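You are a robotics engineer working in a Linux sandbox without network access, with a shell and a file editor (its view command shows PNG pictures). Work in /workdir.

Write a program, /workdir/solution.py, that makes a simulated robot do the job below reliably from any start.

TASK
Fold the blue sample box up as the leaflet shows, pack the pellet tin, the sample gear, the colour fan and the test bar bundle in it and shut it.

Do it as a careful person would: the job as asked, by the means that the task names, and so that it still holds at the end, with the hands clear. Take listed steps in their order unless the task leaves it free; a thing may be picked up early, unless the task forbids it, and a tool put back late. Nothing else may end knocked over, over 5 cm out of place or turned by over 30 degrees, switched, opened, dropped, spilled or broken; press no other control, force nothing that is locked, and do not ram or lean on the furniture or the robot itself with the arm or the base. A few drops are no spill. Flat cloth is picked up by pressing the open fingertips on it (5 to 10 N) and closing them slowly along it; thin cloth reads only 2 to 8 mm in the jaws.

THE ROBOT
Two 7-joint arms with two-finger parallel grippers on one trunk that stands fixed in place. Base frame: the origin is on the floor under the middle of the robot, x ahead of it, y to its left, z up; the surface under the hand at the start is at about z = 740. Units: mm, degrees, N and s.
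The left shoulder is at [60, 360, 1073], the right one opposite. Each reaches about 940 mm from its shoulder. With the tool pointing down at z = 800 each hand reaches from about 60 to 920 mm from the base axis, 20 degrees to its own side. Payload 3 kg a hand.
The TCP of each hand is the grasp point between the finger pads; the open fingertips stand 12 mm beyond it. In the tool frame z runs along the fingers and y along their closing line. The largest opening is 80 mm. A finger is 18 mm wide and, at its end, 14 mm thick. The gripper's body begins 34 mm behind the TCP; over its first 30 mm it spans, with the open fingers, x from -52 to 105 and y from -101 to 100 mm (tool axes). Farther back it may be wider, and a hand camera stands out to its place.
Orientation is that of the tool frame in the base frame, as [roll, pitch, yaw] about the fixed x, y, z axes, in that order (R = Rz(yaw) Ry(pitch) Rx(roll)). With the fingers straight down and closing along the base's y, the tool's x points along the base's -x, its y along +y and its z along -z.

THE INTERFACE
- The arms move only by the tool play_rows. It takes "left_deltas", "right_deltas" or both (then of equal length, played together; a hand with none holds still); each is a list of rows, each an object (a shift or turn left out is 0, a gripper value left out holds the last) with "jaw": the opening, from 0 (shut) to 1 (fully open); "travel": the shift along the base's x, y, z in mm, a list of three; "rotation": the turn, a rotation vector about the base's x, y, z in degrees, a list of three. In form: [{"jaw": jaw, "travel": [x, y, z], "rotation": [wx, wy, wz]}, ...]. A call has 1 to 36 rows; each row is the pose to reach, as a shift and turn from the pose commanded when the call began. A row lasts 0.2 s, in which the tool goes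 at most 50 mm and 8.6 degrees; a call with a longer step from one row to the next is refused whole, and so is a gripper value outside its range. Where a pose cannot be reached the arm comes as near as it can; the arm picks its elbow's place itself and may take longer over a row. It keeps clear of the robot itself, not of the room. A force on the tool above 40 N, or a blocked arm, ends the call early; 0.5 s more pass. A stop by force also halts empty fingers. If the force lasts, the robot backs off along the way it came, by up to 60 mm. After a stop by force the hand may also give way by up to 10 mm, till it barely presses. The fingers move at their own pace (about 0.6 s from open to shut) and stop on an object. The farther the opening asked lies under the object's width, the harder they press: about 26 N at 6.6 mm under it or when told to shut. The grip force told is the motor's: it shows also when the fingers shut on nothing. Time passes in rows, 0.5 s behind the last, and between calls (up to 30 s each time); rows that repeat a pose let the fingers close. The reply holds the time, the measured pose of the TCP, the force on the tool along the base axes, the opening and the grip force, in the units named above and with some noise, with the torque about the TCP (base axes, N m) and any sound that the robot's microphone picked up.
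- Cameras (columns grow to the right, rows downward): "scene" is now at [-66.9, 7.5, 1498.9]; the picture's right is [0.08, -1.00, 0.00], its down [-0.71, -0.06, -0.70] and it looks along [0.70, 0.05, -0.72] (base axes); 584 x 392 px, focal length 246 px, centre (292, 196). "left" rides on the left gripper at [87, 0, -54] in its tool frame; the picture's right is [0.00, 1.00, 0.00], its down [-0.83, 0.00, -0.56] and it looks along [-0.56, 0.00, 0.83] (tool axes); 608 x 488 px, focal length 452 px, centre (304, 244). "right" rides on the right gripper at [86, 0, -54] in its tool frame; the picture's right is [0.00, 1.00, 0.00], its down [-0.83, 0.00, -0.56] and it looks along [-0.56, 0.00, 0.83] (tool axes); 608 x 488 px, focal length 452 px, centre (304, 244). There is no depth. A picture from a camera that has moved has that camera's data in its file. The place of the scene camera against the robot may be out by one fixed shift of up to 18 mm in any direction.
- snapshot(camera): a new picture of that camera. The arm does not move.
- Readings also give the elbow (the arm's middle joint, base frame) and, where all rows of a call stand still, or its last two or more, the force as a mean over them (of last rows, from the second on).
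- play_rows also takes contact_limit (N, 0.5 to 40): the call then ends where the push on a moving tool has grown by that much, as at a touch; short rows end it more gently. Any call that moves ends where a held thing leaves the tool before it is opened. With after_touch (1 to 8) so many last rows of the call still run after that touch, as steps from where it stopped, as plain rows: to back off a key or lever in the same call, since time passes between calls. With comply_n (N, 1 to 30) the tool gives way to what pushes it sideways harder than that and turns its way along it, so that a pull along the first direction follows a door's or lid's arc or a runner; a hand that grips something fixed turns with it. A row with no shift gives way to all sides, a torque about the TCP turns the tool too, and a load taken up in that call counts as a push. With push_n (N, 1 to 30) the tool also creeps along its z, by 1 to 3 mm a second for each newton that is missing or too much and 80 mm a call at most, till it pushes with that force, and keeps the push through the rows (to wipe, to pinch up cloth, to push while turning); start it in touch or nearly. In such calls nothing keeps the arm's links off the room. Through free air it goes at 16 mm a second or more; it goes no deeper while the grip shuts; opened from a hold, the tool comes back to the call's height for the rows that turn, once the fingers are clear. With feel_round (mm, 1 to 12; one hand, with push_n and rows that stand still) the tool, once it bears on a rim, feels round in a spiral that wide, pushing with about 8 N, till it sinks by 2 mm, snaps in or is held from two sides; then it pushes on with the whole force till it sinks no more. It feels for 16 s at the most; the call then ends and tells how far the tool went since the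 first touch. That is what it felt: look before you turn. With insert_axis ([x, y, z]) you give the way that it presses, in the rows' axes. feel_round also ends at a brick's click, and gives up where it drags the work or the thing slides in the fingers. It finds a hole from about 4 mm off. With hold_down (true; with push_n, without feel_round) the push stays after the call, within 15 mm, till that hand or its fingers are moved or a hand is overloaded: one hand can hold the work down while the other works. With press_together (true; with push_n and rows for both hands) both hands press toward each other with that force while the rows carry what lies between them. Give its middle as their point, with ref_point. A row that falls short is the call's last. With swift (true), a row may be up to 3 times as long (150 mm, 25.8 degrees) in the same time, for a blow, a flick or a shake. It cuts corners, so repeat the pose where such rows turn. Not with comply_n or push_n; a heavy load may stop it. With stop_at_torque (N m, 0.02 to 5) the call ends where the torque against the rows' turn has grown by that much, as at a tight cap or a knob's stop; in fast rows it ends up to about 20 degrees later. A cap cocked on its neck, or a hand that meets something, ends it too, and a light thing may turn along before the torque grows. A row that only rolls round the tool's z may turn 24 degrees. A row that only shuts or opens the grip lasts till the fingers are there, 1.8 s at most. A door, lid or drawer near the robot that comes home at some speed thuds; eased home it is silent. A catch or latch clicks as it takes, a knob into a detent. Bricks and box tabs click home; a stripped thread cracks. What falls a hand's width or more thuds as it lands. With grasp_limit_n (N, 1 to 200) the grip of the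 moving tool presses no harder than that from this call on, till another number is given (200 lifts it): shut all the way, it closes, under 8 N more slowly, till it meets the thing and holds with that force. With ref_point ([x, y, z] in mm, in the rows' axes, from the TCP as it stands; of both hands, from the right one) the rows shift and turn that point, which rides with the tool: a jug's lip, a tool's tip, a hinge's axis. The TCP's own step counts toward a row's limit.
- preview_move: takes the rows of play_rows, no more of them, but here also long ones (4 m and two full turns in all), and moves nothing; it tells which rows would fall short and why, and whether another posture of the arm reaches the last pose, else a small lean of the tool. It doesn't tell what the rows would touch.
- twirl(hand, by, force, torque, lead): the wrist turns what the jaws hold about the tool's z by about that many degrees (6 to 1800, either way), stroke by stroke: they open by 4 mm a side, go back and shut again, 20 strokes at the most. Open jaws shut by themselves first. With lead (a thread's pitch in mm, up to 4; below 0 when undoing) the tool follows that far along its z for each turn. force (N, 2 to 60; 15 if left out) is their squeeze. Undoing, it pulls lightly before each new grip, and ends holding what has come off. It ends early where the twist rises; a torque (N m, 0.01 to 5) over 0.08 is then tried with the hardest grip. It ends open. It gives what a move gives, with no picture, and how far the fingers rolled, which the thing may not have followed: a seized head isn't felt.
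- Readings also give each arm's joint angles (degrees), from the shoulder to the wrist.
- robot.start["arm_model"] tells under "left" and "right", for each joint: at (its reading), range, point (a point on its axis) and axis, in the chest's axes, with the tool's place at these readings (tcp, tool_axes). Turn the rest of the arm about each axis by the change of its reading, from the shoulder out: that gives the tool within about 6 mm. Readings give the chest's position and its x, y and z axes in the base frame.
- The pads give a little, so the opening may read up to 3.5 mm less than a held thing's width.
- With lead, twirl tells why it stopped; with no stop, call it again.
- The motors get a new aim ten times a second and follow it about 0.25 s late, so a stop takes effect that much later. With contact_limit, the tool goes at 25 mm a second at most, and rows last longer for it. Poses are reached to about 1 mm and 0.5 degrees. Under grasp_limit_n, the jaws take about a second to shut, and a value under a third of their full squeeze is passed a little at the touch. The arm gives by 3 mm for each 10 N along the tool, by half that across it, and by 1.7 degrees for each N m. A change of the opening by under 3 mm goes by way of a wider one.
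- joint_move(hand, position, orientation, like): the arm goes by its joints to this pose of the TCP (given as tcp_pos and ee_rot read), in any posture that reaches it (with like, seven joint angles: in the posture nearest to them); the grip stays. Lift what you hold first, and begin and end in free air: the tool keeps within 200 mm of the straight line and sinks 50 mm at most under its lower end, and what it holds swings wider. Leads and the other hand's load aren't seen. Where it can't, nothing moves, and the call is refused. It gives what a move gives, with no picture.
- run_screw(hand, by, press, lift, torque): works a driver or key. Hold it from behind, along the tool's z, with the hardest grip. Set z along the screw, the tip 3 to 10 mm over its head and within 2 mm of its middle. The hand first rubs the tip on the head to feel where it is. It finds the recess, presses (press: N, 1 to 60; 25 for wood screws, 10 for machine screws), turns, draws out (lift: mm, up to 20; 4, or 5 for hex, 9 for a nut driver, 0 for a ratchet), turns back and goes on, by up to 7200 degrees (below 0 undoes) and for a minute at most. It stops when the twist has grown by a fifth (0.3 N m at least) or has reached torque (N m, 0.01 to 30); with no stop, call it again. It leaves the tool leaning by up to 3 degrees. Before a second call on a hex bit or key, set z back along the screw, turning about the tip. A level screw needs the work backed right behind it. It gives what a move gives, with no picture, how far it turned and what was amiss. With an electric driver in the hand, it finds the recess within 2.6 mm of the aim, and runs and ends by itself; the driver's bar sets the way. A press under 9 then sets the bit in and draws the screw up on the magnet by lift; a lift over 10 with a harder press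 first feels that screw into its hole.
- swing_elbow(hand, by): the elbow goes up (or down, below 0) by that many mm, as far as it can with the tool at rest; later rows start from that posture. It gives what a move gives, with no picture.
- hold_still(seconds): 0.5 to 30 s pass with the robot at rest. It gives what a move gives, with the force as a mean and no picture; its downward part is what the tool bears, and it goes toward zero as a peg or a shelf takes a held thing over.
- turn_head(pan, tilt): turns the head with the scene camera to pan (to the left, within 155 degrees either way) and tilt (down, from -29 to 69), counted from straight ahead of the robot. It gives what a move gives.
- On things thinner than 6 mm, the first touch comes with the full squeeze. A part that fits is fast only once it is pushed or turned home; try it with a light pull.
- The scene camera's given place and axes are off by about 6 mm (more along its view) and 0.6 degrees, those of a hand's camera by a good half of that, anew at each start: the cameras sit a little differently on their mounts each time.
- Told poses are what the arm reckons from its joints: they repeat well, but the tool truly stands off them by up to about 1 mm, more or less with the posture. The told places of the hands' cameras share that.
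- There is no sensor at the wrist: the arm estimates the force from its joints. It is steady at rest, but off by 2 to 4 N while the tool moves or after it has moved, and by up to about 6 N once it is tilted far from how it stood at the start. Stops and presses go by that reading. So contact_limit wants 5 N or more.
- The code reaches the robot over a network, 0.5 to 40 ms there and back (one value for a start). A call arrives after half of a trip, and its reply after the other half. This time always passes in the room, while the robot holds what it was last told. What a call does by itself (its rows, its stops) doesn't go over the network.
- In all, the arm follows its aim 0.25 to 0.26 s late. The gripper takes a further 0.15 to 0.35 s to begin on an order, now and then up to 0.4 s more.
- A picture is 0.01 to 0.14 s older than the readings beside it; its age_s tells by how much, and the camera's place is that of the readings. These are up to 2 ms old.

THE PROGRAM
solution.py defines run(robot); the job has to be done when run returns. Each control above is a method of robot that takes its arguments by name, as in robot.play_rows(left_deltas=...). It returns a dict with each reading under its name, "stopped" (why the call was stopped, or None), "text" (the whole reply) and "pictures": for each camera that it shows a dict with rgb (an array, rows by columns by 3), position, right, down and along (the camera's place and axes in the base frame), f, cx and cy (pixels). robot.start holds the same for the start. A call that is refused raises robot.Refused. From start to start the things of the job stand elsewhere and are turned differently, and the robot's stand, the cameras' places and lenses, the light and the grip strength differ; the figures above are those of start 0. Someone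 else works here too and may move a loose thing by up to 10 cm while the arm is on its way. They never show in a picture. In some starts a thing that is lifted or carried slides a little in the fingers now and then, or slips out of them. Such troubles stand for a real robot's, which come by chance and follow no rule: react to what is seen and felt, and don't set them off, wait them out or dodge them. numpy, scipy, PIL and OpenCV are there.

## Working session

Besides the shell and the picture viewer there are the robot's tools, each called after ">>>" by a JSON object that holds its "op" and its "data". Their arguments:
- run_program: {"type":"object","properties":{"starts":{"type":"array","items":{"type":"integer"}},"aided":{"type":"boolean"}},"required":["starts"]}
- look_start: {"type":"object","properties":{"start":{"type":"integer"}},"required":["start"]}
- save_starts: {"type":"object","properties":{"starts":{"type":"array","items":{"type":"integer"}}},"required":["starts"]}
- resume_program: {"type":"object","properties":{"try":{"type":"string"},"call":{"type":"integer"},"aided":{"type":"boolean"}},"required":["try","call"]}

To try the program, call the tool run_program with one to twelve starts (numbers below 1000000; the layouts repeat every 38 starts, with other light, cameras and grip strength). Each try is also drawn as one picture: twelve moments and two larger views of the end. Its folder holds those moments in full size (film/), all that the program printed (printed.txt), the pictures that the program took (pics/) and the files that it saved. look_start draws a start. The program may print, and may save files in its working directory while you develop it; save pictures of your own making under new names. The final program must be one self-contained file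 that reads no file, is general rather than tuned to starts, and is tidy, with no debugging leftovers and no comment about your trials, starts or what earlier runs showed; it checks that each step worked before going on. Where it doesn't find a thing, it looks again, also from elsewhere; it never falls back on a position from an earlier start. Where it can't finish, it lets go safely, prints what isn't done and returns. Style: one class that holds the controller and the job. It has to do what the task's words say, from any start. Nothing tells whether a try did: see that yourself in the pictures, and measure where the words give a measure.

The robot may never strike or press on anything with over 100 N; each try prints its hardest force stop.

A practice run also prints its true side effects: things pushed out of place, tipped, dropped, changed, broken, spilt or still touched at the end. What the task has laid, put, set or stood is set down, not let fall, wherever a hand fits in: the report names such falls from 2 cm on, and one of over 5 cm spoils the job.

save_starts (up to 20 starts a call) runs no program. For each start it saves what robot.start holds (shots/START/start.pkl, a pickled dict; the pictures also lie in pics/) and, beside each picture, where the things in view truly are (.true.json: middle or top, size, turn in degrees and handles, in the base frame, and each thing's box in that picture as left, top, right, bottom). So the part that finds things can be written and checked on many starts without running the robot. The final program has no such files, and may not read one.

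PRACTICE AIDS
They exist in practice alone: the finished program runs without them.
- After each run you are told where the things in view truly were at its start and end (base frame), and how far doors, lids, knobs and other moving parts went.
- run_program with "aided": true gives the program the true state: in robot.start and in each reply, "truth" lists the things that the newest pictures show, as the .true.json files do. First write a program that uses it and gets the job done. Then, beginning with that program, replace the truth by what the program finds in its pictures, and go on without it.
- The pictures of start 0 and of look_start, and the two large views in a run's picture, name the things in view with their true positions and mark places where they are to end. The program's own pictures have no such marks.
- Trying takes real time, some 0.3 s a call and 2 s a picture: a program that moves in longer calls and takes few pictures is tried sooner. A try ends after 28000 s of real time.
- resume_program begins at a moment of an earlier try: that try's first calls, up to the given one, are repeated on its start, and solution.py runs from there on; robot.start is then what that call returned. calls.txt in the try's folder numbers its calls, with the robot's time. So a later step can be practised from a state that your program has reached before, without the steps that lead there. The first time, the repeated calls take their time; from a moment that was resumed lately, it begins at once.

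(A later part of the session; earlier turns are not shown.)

```bash
cd /workdir && sed -n 800,1150p solution.py
```

```text
        self.move({hand: [(self.tip(hand) + 6 * UP,), (beside[hand] + 8 * UP,)] for hand in HANDS}, speed=80)
        self.move({hand: [(beside[hand],), (corners[hand],)] for hand in HANDS}, speed=15)
        self.move({hand: way(hand, stances[hand]) for hand in HANDS}, speed=45)
        self.pose = self.workplace.copy()

    def fold(self, hand, name, yaw, along, aside, angle, seconds, holder):
        """Prises a flat panel up by its edge, bends it over to this angle and keeps it there to set the crease."""
        _, out, crease, outline = PANELS[name]
        out, width = np.array([*out, 0.0]), outline[-1][0]
        hinge, table = crease * out + [0, along, 0], 0.0

        def at(inset, bent, lean, lift=0.0, push=0.0):
            axes, radius = stance(yaw, *lean * out[:2]), width - inset
            z = radius * sin(bent) + lift + np.interp(bent, [0, 90, 180], [table + 0.4, 1.5, 3])
            heave = min(bent / 4, 4) * (push > 0)
            force = UP * (heave * cos(bent) - push * sin(bent)) - out * (push * cos(bent) + heave * sin(bent))
            touch = hinge + out * (radius * cos(bent) + sin(bent)) + UP * z
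            return touch - foremost(axes, -out) + self.give(hand, force), axes, 0

        flat = self.angles[name] < 6
        self.hold(*holder, other=at(11 if flat else -6, 0, 0, 7))
        if flat:
            table = self.feel_table(hand, 3)
            self.go(hand, at(11, 0, 0, 6), at(-6, 0, -1.5, 5), speed=50)
            self.go(hand, at(-4, 0, -1.5, 0.4), speed=12)
            hinge -= out * self.feel_edge(hand, at(0, 0, -1.5, 0.4), -out)
            self.go(hand, at(1, 0, -1.5, 0, 16), speed=12)
            self.go(hand, *[at(1.5, bent, -1.5, 0, 16) for bent in (8, 16, 22, 30)], speed=30)
        clear = at(-5, 25 * flat, 0, 3)
        hinge[1] += aside
        self.go(hand, clear, at(-5, 0, 0, 3), speed=60)
        self.go(hand, at(-2, 0, 0, 2), at(1, 0, 0, 2, 12), at(2, 10, 6, 1, 11), at(4.5, 20, 12, 0, 6), speed=18)
        sweep = [bent for bent in (32, 45, 60, 75, 90, 105, 120, 132, 144, 156) if bent < angle - 3] + [angle]
        self.go(hand, *[at(np.interp(bent, [20, 45, 70], [6.5, 8.5, 9.5]), bent, min(25, 12 + bent / 7, 180 - bent))
                        for bent in sweep], speed=35)
        self.wait(seconds)
        rest = 0.55 * angle - 15
        self.go(hand, *[at(9, bent, 22) for bent in np.linspace(angle - 20, rest, 5)], at(9, rest, 22, 40), speed=80)
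        self.angles[name] = rest + 15

    def fold_near_side(self):
        self.fold("right", "near side", 0, -10, -32, 162, 15, ("left", (38, 10, 3), stance(0, 25), 80, (-7, 0, -27)))

    def fold_far_side(self):
        self.fold("left", "far side", 0, 8, 34, 162, 15, ("right", (-40, -15, 3), stance(0, -20), 80, (7, 0, -27)))

    def fold_near_wing(self):
        self.fold("right", "near wing", 0, 232, -27, 164, 9, ("left", (50, 250, 3), stance(0, 27), 80, (-7, 0, -27)))

    def fold_far_wing(self):
        self.fold("left", "far wing", 0, 218, 32, 166, 9, ("right", (-45, 195, 3), stance(0, -20), 80, (7, 0, -27)))

    def fold_flap(self):
        """Leaves the flap short of a right angle, so that it springs against the front wall and holds the lid."""
        self.fold("left", "flap", -90, 0, 0, 104, 8, ("right", (0, 188, 3), stance(90), 80, (0, 7, -25)))

    def fold_ears(self, end):
        """Bends the front (-1) or back (1) ears far inward, so that they come to rest square to the sides."""
        hand, axes = "left" if end > 0 else "right", stance(0, 0, 6 * end)

        def at(side, bent, lift=0.0):
            along, push = np.array([[-side * sin(bent), end * cos(bent), 0], [-side * cos(bent), -end * sin(bent), 0]])
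            touch = [side * 94, end * 83.3, 33 + lift] + 45 * along - 1.5 * push
            return touch - foremost(axes, push) * [1, 1, 0], axes, 0

        holder = ("right", (0, -172, 3), stance(90, 0, -12)) if end > 0 else ("left", (0, 215, 3), stance())
        self.hold(*holder, 80, (0, 0, -16), other=at(end, -50, 50))
        for side in (end, -end):
            self.hop({hand: at(side, -50)})
            self.go(hand, *[at(side, bent) for bent in np.linspace(-15, 157 + end, 11)], speed=70)
            self.wait(8)
            self.go(hand, *[at(side, bent) for bent in (120, 90, 60)], at(side, 60, 45), speed=120)
            self.angles[f"{'far' if side > 0 else 'near'} {'back' if end > 0 else 'front'} ear"] = 92

    def locked(self):
        return self.angles["front wall"] >= ENOUGH["front wall"] and self.clicks > 0

    def outer(self, v, z, lean=0.0, gap=0.0):
        """A waypoint that puts the outside of the leading finger this far behind the front wall's crease."""
        axes = stance(0, 0, -lean)
        return np.array([50, self.crease + v, z]) - axes[:, 1] * (14 + gap / 2), axes, gap

    def hold_floor(self, other):
        self.hold("left", (-20, 46, 3), stance(-15, 12, 26), 0, (0, -2, -20), other)

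    def rolled(self):
        return sum(self.angles[name] for name in ROLLED)

    def raise_front(self):
        """Prises the front wall up by its edge, then presses on that edge to bend the crease along its top."""
        outer, flat, table = self.outer, self.rolled() < 10, 1.0
        self.hold_floor(outer(-70 if flat else -116, 9))
        if flat:
            table = self.feel_table("right", 3) + 0.5
            self.go("right", outer(-70, 8), outer(-116, 6), speed=60)
        self.go("right", outer(-116, table + 0.6), speed=12, dwell=1)
        if flat:
            self.crease += self.feel_edge("right", outer(-108.5, table + 0.3), np.array([0, 1, 0]))
        self.go("right", outer(-104.5, table), speed=12)
        self.go("right", *[outer((bent / 25 - 104.5) * cos(bent), (104.5 - bent / 25) * sin(bent) + table, 0.6 * bent)
                           for bent in (4, 8, 15, 22, 30, 40, 50)], speed=50)
        curl = [(-35, 88, 38), (-18, 86, 43), (4, 81, 46), (18, 78, 36)]
        for lead in ([(-51, 86, 33)], [(-67, 98, 38), (-54, 82, 38)]):
            self.go("right", *starmap(outer, lead + curl), speed=40, dwell=5)
            self.go("right", *starmap(outer, [(5, 98, 36), (-50, 110, 36), (-85, 110, 36)]), speed=120)

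    def lock_front(self):
        """Rolls the inner wall over the ears, pinches it flat and pushes its tabs home with the palm."""
        def inner(v, z, lean, gap, tilt=0.0):
            axes = stance(0, tilt, -lean)
            return np.array([50, self.crease + v, z]) + axes[:, 1] * gap / 2, axes, gap

        outer = self.outer
        self.hold_floor(outer(-105, 60, 36))
        self.go("right", outer(-85, 45, 36), speed=120)
        self.go("right", *starmap(outer, [(-58, 49, 35, 0), (-38, 60, 35, 20), (-18, 65, 35, 44), (-2, 66, 33, 48),
                                          (10, 65, 32, 48), (26, 65, 34, 39)]), speed=30)
        self.go("right", *starmap(inner, [(-1.5, 38, 30, 42), (-1.5, 38, 20, 44), (-1.5, 37, 12, 42), (-2, 34, 3, 38),
                                          (-2, 22, 0, 36, 3), (-2.5, 14, -2, 30, 3), (-2.5, 14, -2, 26, 3)]),
                speed=12, dwell=1)
        self.go("left", (self.tip("left") + 3.5 * UP,), speed=25)
        for _ in range(5):
            self.go("right", *[(*inner(-2, 14 + lean / 5, lean, 9, 3)[:2], 0) for lean in (1, 4, 7)], dwell=2)
            self.go("right", *[(*inner(-1.5, z, 0, 9, 3)[:2], 0) for z in (14, 8)], speed=12, dwell=1)
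            gap = self.read("right", "gripper_width") + 4
            self.go("right", inner(-2.5, 14, -2, gap, 3), speed=25, dwell=2)
            if gap < 15:
                self.go("right", inner(-2.5, -3, 0, gap, 3), speed=12, dwell=2)
            if self.clicks:
                break
        self.go("right", inner(-8.6, 18, 0, 24, 5), speed=25, dwell=3)
        self.go("right", inner(-8.6, 80, 0, 24, 5))
        self.angles.update(zip(ROLLED + ("far side", "near side"), LOCKED + (92, 92)))

    def fold_back(self):
        """Tilts the box by its front wall till the other hand can take the flat flap, then swings the lid upright."""
        def wall(tilt, gap, height=22.0):
            return turn(tilt) @ [-50, 5, height] - [0, 88, 0], turn(tilt) @ stance(0, -12), gap

        def flap(tilt, raised, gap, radius=232.0):
            tip = turn(tilt) @ [25, 174.5 + radius * cos(raised), 1.5 + radius * sin(raised)] - [0, 88, 0]
            return tip, stance(0, 0, 88 - tilt - raised), gap

        start = self.lid_elevation() - 3
        self.hop({"left": flap(25, start, 70, 285), "right": wall(0, 30, 65)})
        self.go("right", wall(0, 30), speed=60)
        self.go("right", wall(0, 0), dwell=3)
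        self.go("right", *[wall(tilt, 0) for tilt in np.linspace(0, 25, 11)])
        self.go("left", flap(25, start, 70), speed=60)
        self.go("left", flap(25, start, 0), dwell=3)
        lowering = np.linspace((25, start), (0, 40), 16)
        self.move({"left": [flap(tilt, raised, 0, 233) for tilt, raised in lowering],
                   "right": [wall(tilt, 0) for tilt, _ in lowering]})
        self.go("left", *[flap(0, raised, 0) for raised in range(45, 96, 5)], speed=80, dwell=3)
        self.go("left", *[flap(0, raised, 0) for raised in range(80, 30, -9)], speed=120)
        self.move({"left": [flap(0, 35, 50)], "right": [wall(0, 30)]}, dwell=3)
        self.move({"left": [flap(0, 35, 50, 290)], "right": [wall(0, 30, 70)]})
        self.angles["back wall"] = 30

    def hold_side(self, other):
        self.hold("right", (-91.5, -15, 52), stance(0, -15), 80, (0, 0, -22), other)

    def lay_back(self):
        """Presses the lid, which has sprung back, down to the table that backs it while its wings are folded."""
        def at(raised, radius=115.0):
            return np.array([35, 86.5 + radius * cos(raised), 2 + radius * sin(raised)]), stance(-90, 0, -raised / 2), 0

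        self.hold_side(at(55, 200))
        self.go("left", *map(at, range(50, 5, -10)), speed=60)
        self.go("left", at(0), speed=15)
        self.wait(12)

    def raise_lid(self):
        """Swings the lid up by its flap, keeps it there to set the back wall, and lets it back for the packing."""
        def at(raised, gap, pull=0.0, depth=22.0):
            axes = stance(0, 0, 22 - 0.77 * raised)
            flap = np.array([35, 86.5 + (214.2 + pull) * cos(raised), 1.5 + (214.2 + pull) * sin(raised)])
            return flap - depth * axes[:, 2], axes, gap

        start = self.lid_elevation()
        self.hold_side(at(start, 44, 0, 60))
        self.go("left", at(start, 44), speed=60)
        self.go("left", at(start, 0), dwell=3)
        self.go("left", *[at(raised, 0, 2) for raised in np.linspace(start, 90, 13)[1:]], speed=80)
        self.go("left", at(94, 0, 1), speed=40)
        self.wait(10)
        self.go("left", *[at(raised, 0, 1) for raised in np.linspace(85, 40, 7)], speed=80)
        self.go("left", at(40, 40), dwell=3)
        self.go("left", at(40, 40, 0, 80))
        self.angles["back wall"] = 38

    # Shutting

    def lid_elevation(self):
        """The angle of the lid's front edge over the table, seen from the foot of the back wall."""
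        _, v, z = shape(self.angles)["lid"][:, 1].mean(0)
        return np.degrees(np.arctan2(z - 1.5, v - 86.5))

    def is_shut(self):
        return self.angles["back wall"] + self.angles["lid"] > 174

    def tip_lid(self):
        """Pushes the open lid over the top from behind and opens the fingers across its crease."""
        def under(radius, raised, lean):
            axes = stance(-90, 0, lean)
            return [0, 86.5 + radius * cos(raised), 2 + radius * sin(raised)] - foremost(axes, [0, -1, 0]), axes, 0

        def behind(shut, up, yaw, lean, gap=0.0):
            axes = stance(yaw, 0, lean)
            touch = [0, 86.5 - up * sin(shut) + 1.5 * cos(shut), 52.7 + up * cos(shut) + 1.5 * sin(shut)]
            return touch - foremost(axes, [0, -cos(shut), -sin(shut)], gap) * [0, 1, 1], axes, gap

        low = np.clip(self.lid_elevation() - 15, 18, 75)
        self.hold("right", (0, -85, 51), stance(90, 0, -35), 80, (0, 4, -18))
        self.go("left", under(310, max(low, 45), 30), under(290, low, 42))
        self.go("left", *[under(185, raised, 46) for raised in np.linspace(low, 88, 6)],
                behind(10, 115, -90, 50), speed=80)
        self.go("left", *[behind(20, 96, yaw, 52) for yaw in (-90, -60, -30, 0)], behind(20, 98, 0, 54, 80), speed=40)

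    def shut(self):
        """Closes the lid with the left fingers astride its crease while the right ones guide the flap in."""
        def astride(shut, v=90.0, lift=0.0):
            axes = stance(0, 0, 90 - shut + np.degrees(np.arcsin((12.7 * sin(shut) + 1.5) / 80)))
            return np.array([0, v, 40 + lift]) - 40 * axes[:, 1], axes, 80

        def before(v, z):
            axes = stance(90, 0, -35)
            return [0, v, z] - foremost(axes, [0, 1, 0]), axes, 80

        def on_flap(shut, bent, down=33.0):
            return before(88.5 - 163 * sin(shut) - down * sin(shut + bent) + 1.5 * cos(shut + bent),
                          52.7 + 163 * cos(shut) + down * cos(shut + bent) + 1.5 * sin(shut + bent))

        loose = min(40, self.angles["flap"] - 15)
        if self.angles["back wall"] + self.angles["lid"] < 115:
            self.tip_lid()
        else:
            self.go("left", astride(45, 190, 90))
        if self.angles["lid"] > 20:
            self.go("left", astride(45, 145), astride(45, 135, -11), astride(45, 96, -9), speed=30)
        self.go("left", astride(45, 92), speed=30)
        self.hop({"right": before(-150, 46)}, 70)
        self.go("left", *map(astride, (55, 64, 72)), speed=15)
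        self.go("right", before(-84, 46), speed=25)
        self.go("right", before(-92, 46), before(-118, 50), before(-118, 112 - 0.65 * loose),
                on_flap(72, loose, 36), speed=40)
        self.go("right", *[on_flap(72, bent) for bent in np.linspace(loose, 106, 5)[1:]], speed=15)
        self.move({"left": [astride(78), astride(81)], "right": [on_flap(76, 105, 27), on_flap(76, 98, 30)]}, speed=15)
        self.go("left", astride(84), speed=15)
        self.go("right", ([0, -125, 75],), speed=60)
        if self.tip("left")[2] > self.tip("left", True)[2] + 6:
            raise RuntimeError("the lid doesn't go down")
        for shut in (88, 91, 94):
            self.go("left", astride(shut), speed=15)
        self.wait(15)
        self.go("left", astride(94, 93, 6), astride(94, 98, 20), astride(94, 104, 50), speed=20)
        self.angles.update({"back wall": 88, "lid": 93, "flap": 86})
        self.wait(5)

    # The job

    def steps(self):
        """Each step's name, its action, the creases that it changes and the test of its success."""
        def creasing(name, action, *creases, flexed=()):
            return name, action, creases + flexed, lambda: self.finished and all(
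                self.angles[crease] >= ENOUGH[crease] for crease in creases)

        return [
            ("moving the blank", self.stage, (), self.staged),
            creasing("folding the near side", self.fold_near_side, "near side",
                     flexed=("near front ear", "near back ear")),
            creasing("folding the far side", self.fold_far_side, "far side", flexed=("far front ear", "far back ear")),
            creasing("folding the front ears", partial(self.fold_ears, -1), "far front ear", "near front ear"),
            creasing("folding the back ears", partial(self.fold_ears, 1), "far back ear", "near back ear"),
            ("raising the front wall", self.raise_front, ("front wall",), lambda: self.rolled() > 38),
            ("locking the front wall", self.lock_front, ("front wall",), self.locked),
            ("folding the back wall", self.fold_back, ("back wall",), lambda: self.lid_elevation() > 15),
            ("laying the lid back", self.lay_back, ("back wall",), lambda: self.lid_elevation() < 8),
            creasing("folding the near wing", self.fold_near_wing, "near wing"),
            creasing("folding the far wing", self.fold_far_wing, "far wing"),
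            creasing("folding the flap", self.fold_flap, "flap"),
            creasing("raising the lid", self.raise_lid, "back wall"),
            *[(f"packing the {name}", partial(self.pack, name), (), partial(self.packed, name)) for name in ITEMS],
            ("packing what is missing", self.repack, (), lambda: all(map(self.inside, ITEMS))),
            ("shutting the lid", self.shut, ("lid",), self.is_shut),
        ]

    def attempt(self, action):
        """Runs an action; if it is cut short, frees the hands so that it can be tried again."""
        try:
            action()
            self.finished = True
        except (RuntimeError, self.robot.Refused) as trouble:
            self.finished = False
            self.recover(trouble)

    def recover(self, trouble):
        print("Interrupted:", trouble)
        for remedy, hand in product((self.unload, self.regain_reach), HANDS):
            with suppress(RuntimeError):
                remedy(hand)

    def regain_reach(self, hand):
        tip = lifted(self.tip(hand), 28)
        excess = self.excess(hand, tip, turn(z=-self.pose[2]) @ self.aim[hand][1])
        if excess.any():
            self.go(hand, (tip,), (tip - excess,), speed=60)

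    def unload(self, hand):
        """Opens a hand that grips something; a sample goes back to where it was taken from first."""
        width = self.read(hand, "gripper_width")
        gripping = width > self.gap[hand] + 1 and abs(self.read(hand, "gripper_force")) > 4
        if hand == self.carrier:
            self.carrier, (name, tip, axes) = None, self.origin
            if width < 6:
                self.items[name][:2] = self.measured(hand)[0][:2]
            else:
                with suppress(RuntimeError):
                    self.hop({hand: (tip + 25 * UP, axes, 0)}, 240)
                    self.go(hand, (tip,), contact_limit=10)
        if gripping:
            self.let_go(hand)

    def work(self):
        steps = self.steps()
        try:
            self.survey()
            while steps:
                name, action, creases, done = steps[0]
                for _ in range(5):
                    if done():
                        break
                    if not name.startswith("packing"):
                        self.make_room()
                    self.attempt(action)
                    self.look(*creases)
                if not done():
                    raise RuntimeError(f"{name} didn't work")
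                steps.pop(0)
            print("The box is folded, packed and shut.")
        except (RuntimeError, self.robot.Refused) as trouble:
            print(f"Stopped: {trouble}. Not done: {', '.join(step[0] for step in steps)}.")
        self.attempt(partial(self.stand_by, *HANDS))


def run(robot):
    BoxPacker(robot).work()
```

>>> {"op": "run_program", "data": {"starts": [169,170,172,173,174,175,176,177,178,179,197,227]}}

```text
start 169: the program ran to its end; ended at 870 s after 399 calls; force stops 0; side effects: none; picture: runs/098_start169/film.png
truly, at the start (base frame, mm): blue sample box middle [689.0, 29.0, 741.0], turned -13.0 degrees; pellet tin middle [516.0, -339.0, 749.0], turned -31.0 degrees; blue sample box inside top [689.0, 31.0, 743.0], turned -13.0 degrees; sample gear middle [594.0, -274.0, 748.0], turned 9.0 degrees; colour fan middle [512.0, 365.0, 748.0], turned -27.0 degrees; test bar bundle middle [658.0, 430.0, 748.0], turned -164.0 degrees; blue sample box inner wall middle [650.0, -136.0, 741.0], turned to -0.0 degrees (shut 90.0, open 0.0); blue sample box left front ear middle [549.0, -54.0, 741.0], turned to -0.0 degrees (shut 90.0, open 0.0); blue sample box wall top middle [656.0, -108.0, 741.0], turned to -0.0 degrees (shut 90.0, open 0.0); blue sample box left back ear middle [601.0, 165.0, 741.0], turned to 0.0 degrees (shut 90.0, open 0.0); blue sample box left lid wing middle [636.0, 270.0, 741.0], turned to 0.0 degrees (shut 90.0, open 0.0); blue sample box front wall middle [663.0, -80.0, 741.0], turned to -0.0 degrees (shut 90.0, open 0.0); blue sample box left side middle [575.0, 56.0, 741.0], turned to 0.0 degrees (shut 90.0, open 0.0); blue sample box right front ear middle [777.0, -108.0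, 741.0], turned to -0.0 degrees (shut 90.0, open 0.0); blue sample box lid middle [739.0, 242.0, 741.0], turned to 0.0 degrees (shut 90.0, open 0.0); blue sample box back wall middle [715.0, 138.0, 741.0], turned to -0.0 degrees (shut 90.0, open 0.0)
truly, at the end (base frame, mm): blue sample box middle [559.0, 12.0, 741.0], turned 1.0 degrees
truly, parts that move: blue sample box inner wall turns from 90 (shut) to 0 (open) degrees: -0 at the start, -0 to 107.8 on the way, 90 at the end; blue sample box left front ear turns from 90 (shut) to 0 (open) degrees: -0 at the start, -52.6 to 154.3 on the way, 89.6 at the end; blue sample box wall top turns from 90 (shut) to 0 (open) degrees: -0 at the start, -0.1 to 99.1 on the way, 89.2 at the end; blue sample box left back ear turns from 90 (shut) to 0 (open) degrees: 0 at the start, -57.2 to 158.1 on the way, 89.5 at the end; blue sample box left lid wing turns from 90 (shut) to 0 (open) degrees: 0 at the start, 0 to 163.1 on the way, 97.1 at the end; blue sample box front wall turns from 90 (shut) to 0 (open) degrees: -0 at the start, -0.1 to 90.5 on the way, 89.4 at the end; blue sample box left side turns from 90 (shut) to 0 (open) degrees: 0 at the start, 0 to 154.2 on the way, 89.7 at the end; blue sample box right front ear turns from 90 (shut) to 0 (open) degrees: -0 at the start, -55 to 156.7 on the way, 89.6 at the end
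The box is folded, packed and shut.

start 170: the program ran to its end; ended at 902 s after 419 calls; force stops 0; side effects: none; picture: runs/098_start170/film.png
truly, at the start (base frame, mm): blue sample box middle [701.0, 100.0, 741.0], turned 13.0 degrees; pellet tin middle [540.0, -201.0, 749.0], turned 74.0 degrees; blue sample box inside top [701.0, 102.0, 743.0], turned 13.0 degrees; sample gear middle [705.0, -178.0, 748.0], turned -145.0 degrees; colour fan middle [824.0, 447.0, 748.0], turned -68.0 degrees; test bar bundle middle [634.0, 512.0, 748.0], turned 49.0 degrees; blue sample box left front ear middle [612.0, -35.0, 741.0], turned to -0.0 degrees (shut 90.0, open 0.0); blue sample box left lid wing middle [549.0, 294.0, 741.0], turned to 0.0 degrees (shut 90.0, open 0.0); blue sample box inner wall middle [738.0, -65.0, 741.0], turned to -0.0 degrees (shut 90.0, open 0.0); blue sample box left back ear middle [563.0, 184.0, 741.0], turned to 0.0 degrees (shut 90.0, open 0.0); blue sample box wall top middle [732.0, -38.0, 741.0], turned to -0.0 degrees (shut 90.0, open 0.0); blue sample box front wall middle [726.0, -10.0, 741.0], turned to -0.0 degrees (shut 90.0, open 0.0); blue sample box left side middle [587.0, 75.0, 741.0], turned to 0.0 degrees (shut 90.0, open 0.0); blue sample box lid middle [654.0, 314.0, 741.0], turned to 0.0 degrees (shut 90.0, open 0.0); blue sample box back wall middle [677.0, 210.0, 741.0], turned to -0.0 degrees (shut 90.0, open 0.0); blue sample box lid flap middle [631.0, 414.0, 741.0], turned to 0.0 degrees (shut 90.0, open 0.0)
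truly, at the end (base frame, mm): blue sample box middle [604.0, 15.0, 741.0], turned 3.0 degrees
truly, parts that move: blue sample box left front ear turns from 90 (shut) to 0 (open) degrees: -0 at the start, -52.8 to 155.6 on the way, 89.6 at the end; blue sample box left lid wing turns from 90 (shut) to 0 (open) degrees: 0 at the start, -0.2 to 163.6 on the way, 97.1 at the end; blue sample box inner wall turns from 90 (shut) to 0 (open) degrees: -0 at the start, -0 to 109 on the way, 90 at the end; blue sample box left back ear turns from 90 (shut) to 0 (open) degrees: 0 at the start, -58.2 to 156.6 on the way, 89.5 at the end; blue sample box wall top turns from 90 (shut) to 0 (open) degrees: -0 at the start, -0.1 to 98.6 on the way, 89.2 at the end; blue sample box front wall turns from 90 (shut) to 0 (open) degrees: -0 at the start, -0 to 90.5 on the way, 89.4 at the end; blue sample box left side turns from 90 (shut) to 0 (open) degrees: 0 at the start, -0.2 to 154.5 on the way, 89.7 at the end; blue sample box lid turns from 90 (shut) to 0 (open) degrees: 0 at the start, -2.5 to 94.6 on the way, 94.6 at the end
The box is folded, packed and shut.

start 172: the program ran to its end; ended at 925 s after 410 calls; force stops 0; side effects: none; picture: runs/098_start172/film.png
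truly, at the start (base frame, mm): blue sample box middle [528.0, -47.0, 741.0], turned 22.0 degrees; pellet tin middle [401.0, -338.0, 749.0], turned -4.0 degrees; blue sample box inside top [528.0, -45.0, 743.0], turned 22.0 degrees; sample gear middle [726.0, -288.0, 748.0], turned 17.0 degrees; colour fan middle [470.0, 399.0, 748.0], turned -13.0 degrees; test bar bundle middle [556.0, 316.0, 748.0], turned -135.0 degrees; blue sample box left front ear middle [461.0, -195.0, 741.0], turned to -0.0 degrees (shut 90.0, open 0.0); blue sample box wall top middle [581.0, -178.0, 741.0], turned to -0.0 degrees (shut 90.0, open 0.0); blue sample box front wall middle [570.0, -151.0, 741.0], turned to -0.0 degrees (shut 90.0, open 0.0); blue sample box inner wall middle [591.0, -204.0, 741.0], turned to 0.0 degrees (shut 90.0, open 0.0); blue sample box left side middle [419.0, -91.0, 741.0], turned to 0.0 degrees (shut 90.0, open 0.0); blue sample box right lid wing middle [545.0, 199.0, 741.0], turned to 0.0 degrees (shut 90.0, open 0.0); leaflet middle [809.0, 132.0, 873.0], turned -88.0 degrees; blue sample box right back ear middle [595.0, 100.0, 741.0], turned to 0.0 degrees (shut 90.0, open 0.0); blue sample box lid middle [447.0, 157.0, 741.0], turned to 0.0 degrees (shut 90.0, open 0.0); blue sample box lid flap middle [409.0, 252.0, 741.0], turned to 0.0 degrees (shut 90.0, open 0.0)
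truly, at the end (base frame, mm): 
truly, parts that move: blue sample box left front ear turns from 90 (shut) to 0 (open) degrees: -0 at the start, -52.9 to 154 on the way, 89.6 at the end; blue sample box wall top turns from 90 (shut) to 0 (open) degrees: -0 at the start, -0.1 to 97.7 on the way, 88.8 at the end; blue sample box front wall turns from 90 (shut) to 0 (open) degrees: -0 at the start, -0.1 to 90.8 on the way, 89.4 at the end; blue sample box inner wall turns from 90 (shut) to 0 (open) degrees: 0 at the start, -2.4 to 109.4 on the way, 90.5 at the end; blue sample box left side turns from 90 (shut) to 0 (open) degrees: 0 at the start, -0.1 to 154.5 on the way, 89.8 at the end; blue sample box right lid wing turns from 90 (shut) to 0 (open) degrees: 0 at the start, 0 to 162.5 on the way, 96.7 at the end; blue sample box right back ear turns from 90 (shut) to 0 (open) degrees: 0 at the start, -55.5 to 159.5 on the way, 92.3 at the end; blue sample box lid turns from 90 (shut) to 0 (open) degrees: 0 at the start, -2.5 to 94.4 on the way, 94.4 at the end
The box is folded, packed and shut.

start 173: the program ran to its end; ended at 909 s after 406 calls; force stops 0; side effects: none; picture: runs/098_start173/film.png
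truly, at the start (base frame, mm): blue sample box middle [562.0, -94.0, 741.0], turned 28.0 degrees; pellet tin middle [476.0, -402.0, 749.0], turned -136.0 degrees; blue sample box inside top [561.0, -93.0, 743.0], turned 28.0 degrees; sample gear middle [480.0, -319.0, 748.0], turned 135.0 degrees; colour fan middle [503.0, 292.0, 748.0], turned -116.0 degrees; test bar bundle middle [513.0, 375.0, 748.0], turned -163.0 degrees; blue sample box right lid wing middle [553.0, 152.0, 741.0], turned to 0.0 degrees (shut 90.0, open 0.0); blue sample box right back ear middle [614.0, 59.0, 741.0], turned to 0.0 degrees (shut 90.0, open 0.0); blue sample box lid middle [460.0, 100.0, 741.0], turned to 0.0 degrees (shut 90.0, open 0.0); blue sample box left front ear middle [510.0, -248.0, 741.0], turned to -0.0 degrees (shut 90.0, open 0.0); blue sample box left side middle [458.0, -149.0, 741.0], turned to 0.0 degrees (shut 90.0, open 0.0); blue sample box lid flap middle [413.0, 191.0, 741.0], turned to 0.0 degrees (shut 90.0, open 0.0); blue sample box front wall middle [614.0, -194.0, 741.0], turned to -0.0 degrees (shut 90.0, open 0.0); leaflet middle [868.0, -16.0, 873.0], turned -86.0 degrees; blue sample box back wall middle [510.0, 5.0, 741.0], turned to -0.0 degrees (shut 90.0, open 0.0); blue sample box right side middle [666.0, -40.0, 741.0], turned to 0.0 degrees (shut 90.0, open 0.0)
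truly, at the end (base frame, mm): blue sample box inside top [508.0, 4.0, 743.0], turned 2.0 degrees
truly, parts that move: blue sample box right lid wing turns from 90 (shut) to 0 (open) degrees: 0 at the start, -0.1 to 163 on the way, 96.8 at the end; blue sample box right back ear turns from 90 (shut) to 0 (open) degrees: 0 at the start, -54.6 to 160.1 on the way, 89.5 at the end; blue sample box lid turns from 90 (shut) to 0 (open) degrees: 0 at the start, -2.5 to 94.6 on the way, 94.6 at the end; blue sample box left front ear turns from 90 (shut) to 0 (open) degrees: -0 at the start, -52.6 to 155.5 on the way, 89.6 at the end; blue sample box left side turns from 90 (shut) to 0 (open) degrees: 0 at the start, 0 to 154.5 on the way, 89.6 at the end; blue sample box lid flap turns from 90 (shut) to 0 (open) degrees: 0 at the start, -0.8 to 104.5 on the way, 85.1 at the end; blue sample box front wall turns from 90 (shut) to 0 (open) degrees: -0 at the start, -0.4 to 90.5 on the way, 89.4 at the end; blue sample box back wall turns from 90 (shut) to 0 (open) degrees: -0 at the start, -0.9 to 90.6 on the way, 87.7 at the end
The box is folded, packed and shut.

start 174: the program ran to its end; ended at 893 s after 410 calls; force stops 0; side effects: none; picture: runs/098_start174/film.png
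truly, at the start (base frame, mm): blue sample box middle [660.0, -38.0, 741.0], turned 18.0 degrees; pellet tin middle [724.0, -386.0, 749.0], turned 72.0 degrees; blue sample box inside top [660.0, -36.0, 743.0], turned 18.0 degrees; sample gear middle [584.0, -265.0, 748.0], turned 88.0 degrees; colour fan middle [566.0, 418.0, 748.0], turned -72.0 degrees; test bar bundle middle [701.0, 374.0, 748.0], turned -100.0 degrees; blue sample box lid flap middle [562.0, 269.0, 741.0], turned to 0.0 degrees (shut 90.0, open 0.0); blue sample box left front ear middle [583.0, -181.0, 741.0], turned to -0.0 degrees (shut 90.0, open 0.0); blue sample box lid middle [593.0, 171.0, 741.0], turned to 0.0 degrees (shut 90.0, open 0.0); blue sample box right lid wing middle [694.0, 207.0, 741.0], turned to 0.0 degrees (shut 90.0, open 0.0); blue sample box inner wall middle [712.0, -199.0, 741.0], turned to 0.0 degrees (shut 90.0, open 0.0); blue sample box wall top middle [703.0, -172.0, 741.0], turned to -0.0 degrees (shut 90.0, open 0.0); blue sample box front wall middle [694.0, -145.0, 741.0], turned to -0.0 degrees (shut 90.0, open 0.0); blue sample box left lid wing middle [491.0, 142.0, 741.0], turned to 0.0 degrees (shut 90.0, open 0.0); blue sample box left side middle [549.0, -74.0, 741.0], turned to 0.0 degrees (shut 90.0, open 0.0); blue sample box back wall middle [626.0, 69.0, 741.0], turned to -0.0 degrees (shut 90.0, open 0.0)
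truly, at the end (base frame, mm): 
truly, parts that move: blue sample box lid flap turns from 90 (shut) to 0 (open) degrees: 0 at the start, -0.2 to 103.9 on the way, 85.1 at the end; blue sample box left front ear turns from 90 (shut) to 0 (open) degrees: -0 at the start, -53.3 to 157.8 on the way, 89.6 at the end; blue sample box lid turns from 90 (shut) to 0 (open) degrees: 0 at the start, -2.5 to 94.6 on the way, 94.6 at the end; blue sample box right lid wing turns from 90 (shut) to 0 (open) degrees: 0 at the start, 0 to 162.5 on the way, 96.6 at the end; blue sample box inner wall turns from 90 (shut) to 0 (open) degrees: 0 at the start, 0 to 110.3 on the way, 90.5 at the end; blue sample box wall top turns from 90 (shut) to 0 (open) degrees: -0 at the start, -0.1 to 100 on the way, 88.7 at the end; blue sample box front wall turns from 90 (shut) to 0 (open) degrees: -0 at the start, -0 to 90.5 on the way, 89.4 at the end; blue sample box left lid wing turns from 90 (shut) to 0 (open) degrees: 0 at the start, -0.8 to 163.2 on the way, 97.1 at the end
The box is folded, packed and shut.

start 175: the program ran to its end; ended at 905 s after 415 calls; force stops 0; side effects: none; picture: runs/098_start175/film.png
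truly, at the start (base frame, mm): blue sample box middle [596.0, 138.0, 741.0], turned 7.0 degrees; pellet tin middle [504.0, -243.0, 749.0], turned -1.0 degrees; blue sample box inside top [596.0, 140.0, 743.0], turned 7.0 degrees; sample gear middle [716.0, -205.0, 748.0], turned -106.0 degrees; colour fan middle [804.0, 591.0, 748.0], turned -162.0 degrees; test bar bundle middle [651.0, 560.0, 748.0], turned 101.0 degrees; blue sample box left lid wing middle [464.0, 347.0, 741.0], turned to 0.0 degrees (shut 90.0, open 0.0); blue sample box lid middle [570.0, 356.0, 741.0], turned to 0.0 degrees (shut 90.0, open 0.0); blue sample box lid flap middle [558.0, 458.0, 741.0], turned to 0.0 degrees (shut 90.0, open 0.0); blue sample box left back ear middle [467.0, 236.0, 741.0], turned to 0.0 degrees (shut 90.0, open 0.0); blue sample box inner wall middle [616.0, -30.0, 741.0], turned to -0.0 degrees (shut 90.0, open 0.0); blue sample box right front ear middle [726.0, 40.0, 741.0], turned to -0.0 degrees (shut 90.0, open 0.0); blue sample box wall top middle [613.0, -2.0, 741.0], turned to -0.0 degrees (shut 90.0, open 0.0); blue sample box back wall middle [583.0, 250.0, 741.0], turned to -0.0 degrees (shut 90.0, open 0.0); blue sample box front wall middle [610.0, 27.0, 741.0], turned to -0.0 degrees (shut 90.0, open 0.0); blue sample box right lid wing middle [676.0, 372.0, 741.0], turned to 0.0 degrees (shut 90.0, open 0.0)
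truly, at the end (base frame, mm): 
truly, parts that move: blue sample box left lid wing turns from 90 (shut) to 0 (open) degrees: 0 at the start, 0 to 162.7 on the way, 96.8 at the end; blue sample box lid turns from 90 (shut) to 0 (open) degrees: 0 at the start, -2.5 to 94.6 on the way, 94.6 at the end; blue sample box lid flap turns from 90 (shut) to 0 (open) degrees: 0 at the start, -0.8 to 104 on the way, 85 at the end; blue sample box left back ear turns from 90 (shut) to 0 (open) degrees: 0 at the start, -58.5 to 158.3 on the way, 89.5 at the end; blue sample box inner wall turns from 90 (shut) to 0 (open) degrees: -0 at the start, -0 to 109.7 on the way, 91.2 at the end; blue sample box right front ear turns from 90 (shut) to 0 (open) degrees: -0 at the start, -56 to 158.5 on the way, 89.6 at the end; blue sample box wall top turns from 90 (shut) to 0 (open) degrees: -0 at the start, -0.1 to 100.3 on the way, 88 at the end; blue sample box back wall turns from 90 (shut) to 0 (open) degrees: -0 at the start, -1.1 to 90.6 on the way, 87.7 at the end
The box is folded, packed and shut.

start 176: the program ran to its end; ended at 988 s after 455 calls; force stops 0; side effects: none; picture: runs/098_start176/film.png
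truly, at the start (base frame, mm): blue sample box middle [457.0, 84.0, 741.0], turned 13.0 degrees; pellet tin middle [481.0, -212.0, 749.0], turned -60.0 degrees; blue sample box inside top [457.0, 86.0, 743.0], turned 13.0 degrees; sample gear middle [675.0, -156.0, 748.0], turned 7.0 degrees; colour fan middle [500.0, 512.0, 748.0], turned -85.0 degrees; test bar bundle middle [601.0, 352.0, 748.0], turned -154.0 degrees; blue sample box right lid wing middle [513.0, 325.0, 741.0], turned to 0.0 degrees (shut 90.0, open 0.0); blue sample box lid middle [410.0, 298.0, 741.0], turned to 0.0 degrees (shut 90.0, open 0.0); blue sample box right back ear middle [547.0, 219.0, 741.0], turned to 0.0 degrees (shut 90.0, open 0.0); blue sample box inner wall middle [494.0, -81.0, 741.0], turned to 0.0 degrees (shut 90.0, open 0.0); blue sample box lid flap middle [388.0, 398.0, 741.0], turned to 0.0 degrees (shut 90.0, open 0.0); blue sample box wall top middle [488.0, -54.0, 741.0], turned to -0.0 degrees (shut 90.0, open 0.0); blue sample box front wall middle [482.0, -25.0, 741.0], turned to -0.0 degrees (shut 90.0, open 0.0); blue sample box right front ear middle [596.0, 0.0, 741.0], turned to -0.0 degrees (shut 90.0, open 0.0); blue sample box back wall middle [433.0, 194.0, 741.0], turned to -0.0 degrees (shut 90.0, open 0.0); blue sample box left lid wing middle [305.0, 278.0, 741.0], turned to 0.0 degrees (shut 90.0, open 0.0)
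truly, at the end (base frame, mm): blue sample box middle [461.0, 18.0, 741.0], turned 4.0 degrees
truly, parts that move: blue sample box right lid wing turns from 90 (shut) to 0 (open) degrees: 0 at the start, 0 to 160.7 on the way, 95.3 at the end; blue sample box lid turns from 90 (shut) to 0 (open) degrees: 0 at the start, -2.5 to 94.6 on the way, 94.6 at the end; blue sample box right back ear turns from 90 (shut) to 0 (open) degrees: 0 at the start, -55.4 to 160.9 on the way, 90.6 at the end; blue sample box inner wall turns from 90 (shut) to 0 (open) degrees: 0 at the start, -2.4 to 109.5 on the way, 89.4 at the end; blue sample box lid flap turns from 90 (shut) to 0 (open) degrees: 0 at the start, -0.3 to 104.6 on the way, 85.2 at the end; blue sample box wall top turns from 90 (shut) to 0 (open) degrees: -0 at the start, -0.1 to 97.8 on the way, 89.8 at the end; blue sample box front wall turns from 90 (shut) to 0 (open) degrees: -0 at the start, -0.1 to 90.7 on the way, 89.4 at the end; blue sample box right front ear turns from 90 (shut) to 0 (open) degrees: -0 at the start, -56.8 to 157.8 on the way, 89.6 at the end
Interrupted: stopped in row 19 (left hand): the held thing left the tool; the commanded pose is now the measured one
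The box is folded, packed and shut.

start 177: the program ran to its end; ended at 920 s after 422 calls; force stops 0; side effects: none; picture: runs/098_start177/film.png
truly, at the start (base frame, mm): blue sample box middle [531.0, -58.0, 741.0], turned -29.0 degrees; pellet tin middle [569.0, -288.0, 749.0], turned -72.0 degrees; blue sample box inside top [532.0, -57.0, 743.0], turned -29.0 degrees; sample gear middle [646.0, -298.0, 748.0], turned -151.0 degrees; colour fan middle [463.0, 223.0, 748.0], turned 140.0 degrees; test bar bundle middle [515.0, 314.0, 748.0], turned -144.0 degrees; blue sample box right front ear middle [578.0, -214.0, 741.0], turned to -0.0 degrees (shut 90.0, open 0.0); blue sample box wall top middle [462.0, -181.0, 741.0], turned to -0.0 degrees (shut 90.0, open 0.0); blue sample box front wall middle [476.0, -156.0, 741.0], turned to -0.0 degrees (shut 90.0, open 0.0); blue sample box inner wall middle [448.0, -206.0, 741.0], turned to -0.0 degrees (shut 90.0, open 0.0); blue sample box left lid wing middle [547.0, 188.0, 741.0], turned to 0.0 degrees (shut 90.0, open 0.0); blue sample box left back ear middle [484.0, 96.0, 741.0], turned to 0.0 degrees (shut 90.0, open 0.0); blue sample box right side middle [634.0, -116.0, 741.0], turned to 0.0 degrees (shut 90.0, open 0.0); blue sample box lid middle [639.0, 133.0, 741.0], turned to 0.0 degrees (shut 90.0, open 0.0); blue sample box back wall middle [586.0, 40.0, 741.0], turned to -0.0 degrees (shut 90.0, open 0.0); blue sample box left side middle [429.0, -1.0, 741.0], turned to 0.0 degrees (shut 90.0, open 0.0)
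truly, at the end (base frame, mm): blue sample box middle [512.0, 10.0, 741.0], turned 0.0 degrees
truly, parts that move: blue sample box right front ear turns from 90 (shut) to 0 (open) degrees: -0 at the start, -55.6 to 157.5 on the way, 89.6 at the end; blue sample box wall top turns from 90 (shut) to 0 (open) degrees: -0 at the start, -0 to 100.1 on the way, 89.3 at the end; blue sample box front wall turns from 90 (shut) to 0 (open) degrees: -0 at the start, -0 to 90.5 on the way, 89.4 at the end; blue sample box inner wall turns from 90 (shut) to 0 (open) degrees: -0 at the start, -0 to 104.2 on the way, 89.9 at the end; blue sample box left lid wing turns from 90 (shut) to 0 (open) degrees: 0 at the start, 0 to 163.5 on the way, 97.2 at the end; blue sample box left back ear turns from 90 (shut) to 0 (open) degrees: 0 at the start, -58.6 to 158.2 on the way, 89.5 at the end; blue sample box right side turns from 90 (shut) to 0 (open) degrees: 0 at the start, 0 to 153.8 on the way, 89.7 at the end; blue sample box lid turns from 90 (shut) to 0 (open) degrees: 0 at the start, -2.6 to 94.6 on the way, 94.6 at the end
The box is folded, packed and shut.

start 178: the program ran to its end; ended at 874 s after 398 calls; force stops 0; side effects: none; picture: runs/098_start178/film.png
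truly, at the start (base frame, mm): blue sample box middle [648.0, -25.0, 741.0], turned -27.0 degrees; pellet tin middle [743.0, -349.0, 749.0], turned 73.0 degrees; blue sample box inside top [649.0, -24.0, 743.0], turned -27.0 degrees; sample gear middle [599.0, -402.0, 748.0], turned 64.0 degrees; colour fan middle [734.0, 434.0, 748.0], turned -105.0 degrees; test bar bundle middle [858.0, 342.0, 748.0], turned -88.0 degrees; blue sample box inner wall middle [571.0, -176.0, 741.0], turned to -0.0 degrees (shut 90.0, open 0.0); blue sample box wall top middle [584.0, -151.0, 741.0], turned to -0.0 degrees (shut 90.0, open 0.0); blue sample box front wall middle [597.0, -125.0, 741.0], turned to -0.0 degrees (shut 90.0, open 0.0); blue sample box left front ear middle [493.0, -73.0, 741.0], turned to -0.0 degrees (shut 90.0, open 0.0); blue sample box right front ear middle [701.0, -179.0, 741.0], turned to -0.0 degrees (shut 90.0, open 0.0); blue sample box left lid wing middle [654.0, 221.0, 741.0], turned to 0.0 degrees (shut 90.0, open 0.0); blue sample box left back ear middle [595.0, 127.0, 741.0], turned to 0.0 degrees (shut 90.0, open 0.0); blue sample box lid middle [748.0, 170.0, 741.0], turned to 0.0 degrees (shut 90.0, open 0.0); blue sample box left side middle [544.0, 28.0, 741.0], turned to 0.0 degrees (shut 90.0, open 0.0); blue sample box back wall middle [699.0, 75.0, 741.0], turned to -0.0 degrees (shut 90.0, open 0.0)
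truly, at the end (base frame, mm): blue sample box middle [596.0, 12.0, 741.0], turned 1.0 degrees
truly, parts that move: blue sample box inner wall turns from 90 (shut) to 0 (open) degrees: -0 at the start, -0 to 103.4 on the way, 89.4 at the end; blue sample box wall top turns from 90 (shut) to 0 (open) degrees: -0 at the start, -0.1 to 100.1 on the way, 90 at the end; blue sample box front wall turns from 90 (shut) to 0 (open) degrees: -0 at the start, -0 to 90.5 on the way, 89.5 at the end; blue sample box left front ear turns from 90 (shut) to 0 (open) degrees: -0 at the start, -53.4 to 154.8 on the way, 89.6 at the end; blue sample box right front ear turns from 90 (shut) to 0 (open) degrees: -0 at the start, -55.5 to 156 on the way, 89.6 at the end; blue sample box left lid wing turns from 90 (shut) to 0 (open) degrees: 0 at the start, -0.3 to 163.8 on the way, 97.3 at the end; blue sample box left back ear turns from 90 (shut) to 0 (open) degrees: 0 at the start, -58.5 to 158.6 on the way, 89.5 at the end; blue sample box lid turns from 90 (shut) to 0 (open) degrees: 0 at the start, -2.5 to 94.5 on the way, 94.5 at the end
The box is folded, packed and shut.

start 179: the program ran to its end; ended at 922 s after 432 calls; force stops 0; side effects: none; picture: runs/098_start179/film.png
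truly, at the start (base frame, mm): blue sample box middle [688.0, -108.0, 741.0], turned -4.0 degrees; pellet tin middle [679.0, -383.0, 749.0], turned -69.0 degrees; blue sample box inside top [688.0, -107.0, 743.0], turned -4.0 degrees; sample gear middle [796.0, -342.0, 748.0], turned -24.0 degrees; colour fan middle [802.0, 376.0, 748.0], turned -95.0 degrees; test bar bundle middle [837.0, 263.0, 748.0], turned -94.0 degrees; blue sample box left lid wing middle [596.0, 121.0, 741.0], turned to 0.0 degrees (shut 90.0, open 0.0); blue sample box lid flap middle [710.0, 213.0, 741.0], turned to 0.0 degrees (shut 90.0, open 0.0); blue sample box inner wall middle [677.0, -277.0, 741.0], turned to -0.0 degrees (shut 90.0, open 0.0); blue sample box wall top middle [679.0, -249.0, 741.0], turned to -0.0 degrees (shut 90.0, open 0.0); blue sample box left front ear middle [564.0, -213.0, 741.0], turned to -0.0 degrees (shut 90.0, open 0.0); blue sample box lid middle [703.0, 110.0, 741.0], turned to 0.0 degrees (shut 90.0, open 0.0); blue sample box front wall middle [681.0, -220.0, 741.0], turned to -0.0 degrees (shut 90.0, open 0.0); blue sample box left back ear middle [579.0, 11.0, 741.0], turned to 0.0 degrees (shut 90.0, open 0.0); blue sample box right front ear middle [797.0, -228.0, 741.0], turned to -0.0 degrees (shut 90.0, open 0.0); blue sample box right lid wing middle [810.0, 107.0, 741.0], turned to 0.0 degrees (shut 90.0, open 0.0)
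truly, at the end (base frame, mm): blue sample box middle [591.0, 12.0, 741.0], turned 3.0 degrees
truly, parts that move: blue sample box left lid wing turns from 90 (shut) to 0 (open) degrees: 0 at the start, -0.2 to 162.4 on the way, 96.6 at the end; blue sample box lid flap turns from 90 (shut) to 0 (open) degrees: 0 at the start, -0.2 to 102.3 on the way, 85.1 at the end; blue sample box inner wall turns from 90 (shut) to 0 (open) degrees: -0 at the start, -0 to 108.1 on the way, 90.6 at the end; blue sample box wall top turns from 90 (shut) to 0 (open) degrees: -0 at the start, -0.1 to 97.9 on the way, 88.6 at the end; blue sample box left front ear turns from 90 (shut) to 0 (open) degrees: -0 at the start, -52.9 to 157.5 on the way, 89.6 at the end; blue sample box lid turns from 90 (shut) to 0 (open) degrees: 0 at the start, -2.5 to 94.6 on the way, 94.6 at the end; blue sample box front wall turns from 90 (shut) to 0 (open) degrees: -0 at the start, -0 to 90.5 on the way, 89.4 at the end; blue sample box left back ear turns from 90 (shut) to 0 (open) degrees: 0 at the start, -58.1 to 159.7 on the way, 89.5 at the end
Interrupted: the test bar bundle wasn't where it had been seen
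The box is folded, packed and shut.

start 197: the program ran to its end; ended at 859 s after 385 calls; force stops 0; side effects: none; picture: runs/098_start197/film.png
truly, at the start (base frame, mm): blue sample box middle [620.0, -88.0, 741.0], turned 1.0 degrees; pellet tin middle [487.0, -382.0, 749.0], turned -44.0 degrees; blue sample box inside top [620.0, -86.0, 743.0], turned 1.0 degrees; sample gear middle [640.0, -356.0, 748.0], turned -96.0 degrees; colour fan middle [443.0, 110.0, 748.0], turned 88.0 degrees; test bar bundle middle [722.0, 321.0, 748.0], turned 169.0 degrees; blue sample box left lid wing middle [510.0, 133.0, 741.0], turned to 0.0 degrees (shut 90.0, open 0.0); blue sample box lid middle [617.0, 132.0, 741.0], turned to 0.0 degrees (shut 90.0, open 0.0); blue sample box left back ear middle [501.0, 22.0, 741.0], turned to 0.0 degrees (shut 90.0, open 0.0); blue sample box back wall middle [618.0, 25.0, 741.0], turned to -0.0 degrees (shut 90.0, open 0.0); blue sample box lid flap middle [615.0, 234.0, 741.0], turned to 0.0 degrees (shut 90.0, open 0.0); blue sample box right lid wing middle [723.0, 137.0, 741.0], turned to 0.0 degrees (shut 90.0, open 0.0); blue sample box left side middle [503.0, -90.0, 741.0], turned to 0.0 degrees (shut 90.0, open 0.0); blue sample box left front ear middle [505.0, -202.0, 741.0], turned to -0.0 degrees (shut 90.0, open 0.0); blue sample box right back ear middle [735.0, 26.0, 741.0], turned to 0.0 degrees (shut 90.0, open 0.0); blue sample box inner wall middle [623.0, -257.0, 741.0], turned to -0.0 degrees (shut 90.0, open 0.0)
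truly, at the end (base frame, mm): blue sample box inside top [525.0, 5.0, 743.0], turned 1.0 degrees
truly, parts that move: blue sample box left lid wing turns from 90 (shut) to 0 (open) degrees: 0 at the start, 0 to 162 on the way, 96.1 at the end; blue sample box lid turns from 90 (shut) to 0 (open) degrees: 0 at the start, -2.5 to 94.6 on the way, 94.6 at the end; blue sample box left back ear turns from 90 (shut) to 0 (open) degrees: 0 at the start, -58.2 to 159 on the way, 89.6 at the end; blue sample box back wall turns from 90 (shut) to 0 (open) degrees: -0 at the start, -0.8 to 90.6 on the way, 87.7 at the end; blue sample box lid flap turns from 90 (shut) to 0 (open) degrees: 0 at the start, -0.1 to 104 on the way, 85.1 at the end; blue sample box right lid wing turns from 90 (shut) to 0 (open) degrees: 0 at the start, -0.1 to 161.6 on the way, 95.9 at the end; blue sample box left side turns from 90 (shut) to 0 (open) degrees: 0 at the start, 0 to 154.5 on the way, 89.6 at the end; blue sample box left front ear turns from 90 (shut) to 0 (open) degrees: -0 at the start, -52.7 to 156 on the way, 89.6 at the end
The box is folded, packed and shut.

start 227: the program ran to its end; ended at 910 s after 425 calls; force stops 0; side effects: none; picture: runs/098_start227/film.png
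truly, at the start (base frame, mm): blue sample box middle [625.0, -54.0, 741.0], turned 162.0 degrees; pellet tin middle [603.0, -493.0, 749.0], turned 17.0 degrees; blue sample box inside top [625.0, -56.0, 743.0], turned 162.0 degrees; sample gear middle [713.0, -422.0, 748.0], turned 20.0 degrees; colour fan middle [509.0, 266.0, 748.0], turned -90.0 degrees; test bar bundle middle [694.0, 308.0, 748.0], turned 171.0 degrees; blue sample box lid flap middle [527.0, -361.0, 741.0], turned to 0.0 degrees (shut 90.0, open 0.0); blue sample box lid middle [558.0, -263.0, 741.0], turned to 0.0 degrees (shut 90.0, open 0.0); blue sample box right lid wing middle [455.0, -234.0, 741.0], turned to 0.0 degrees (shut 90.0, open 0.0); blue sample box left lid wing middle [659.0, -299.0, 741.0], turned to 0.0 degrees (shut 90.0, open 0.0); blue sample box back wall middle [591.0, -161.0, 741.0], turned to 0.0 degrees (shut 90.0, open 0.0); blue sample box right back ear middle [480.0, -125.0, 741.0], turned to 0.0 degrees (shut 90.0, open 0.0); blue sample box left back ear middle [702.0, -196.0, 741.0], turned to 0.0 degrees (shut 90.0, open 0.0); blue sample box inner wall middle [677.0, 107.0, 741.0], turned to 0.0 degrees (shut 90.0, open 0.0); blue sample box wall top middle [668.0, 80.0, 741.0], turned to -0.0 degrees (shut 90.0, open 0.0); blue sample box right front ear middle [548.0, 88.0, 741.0], turned to -0.0 degrees (shut 90.0, open 0.0)
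truly, at the end (base frame, mm): 
truly, parts that move: blue sample box lid flap turns from 90 (shut) to 0 (open) degrees: 0 at the start, -0.8 to 104.7 on the way, 85.2 at the end; blue sample box lid turns from 90 (shut) to 0 (open) degrees: 0 at the start, -2.5 to 94.6 on the way, 94.6 at the end; blue sample box right lid wing turns from 90 (shut) to 0 (open) degrees: 0 at the start, -0.4 to 163.4 on the way, 97.1 at the end; blue sample box left lid wing turns from 90 (shut) to 0 (open) degrees: 0 at the start, 0 to 161 on the way, 95.5 at the end; blue sample box back wall turns from 90 (shut) to 0 (open) degrees: 0 at the start, -1.3 to 90.6 on the way, 87.7 at the end; blue sample box right back ear turns from 90 (shut) to 0 (open) degrees: 0 at the start, -58.4 to 158.8 on the way, 90 at the end; blue sample box left back ear turns from 90 (shut) to 0 (open) degrees: 0 at the start, -51.7 to 160.5 on the way, 89.8 at the end; blue sample box inner wall turns from 90 (shut) to 0 (open) degrees: 0 at the start, 0 to 108.4 on the way, 89.9 at the end
Interrupted: the pellet tin wasn't where it had been seen
The box is folded, packed and shut.
```

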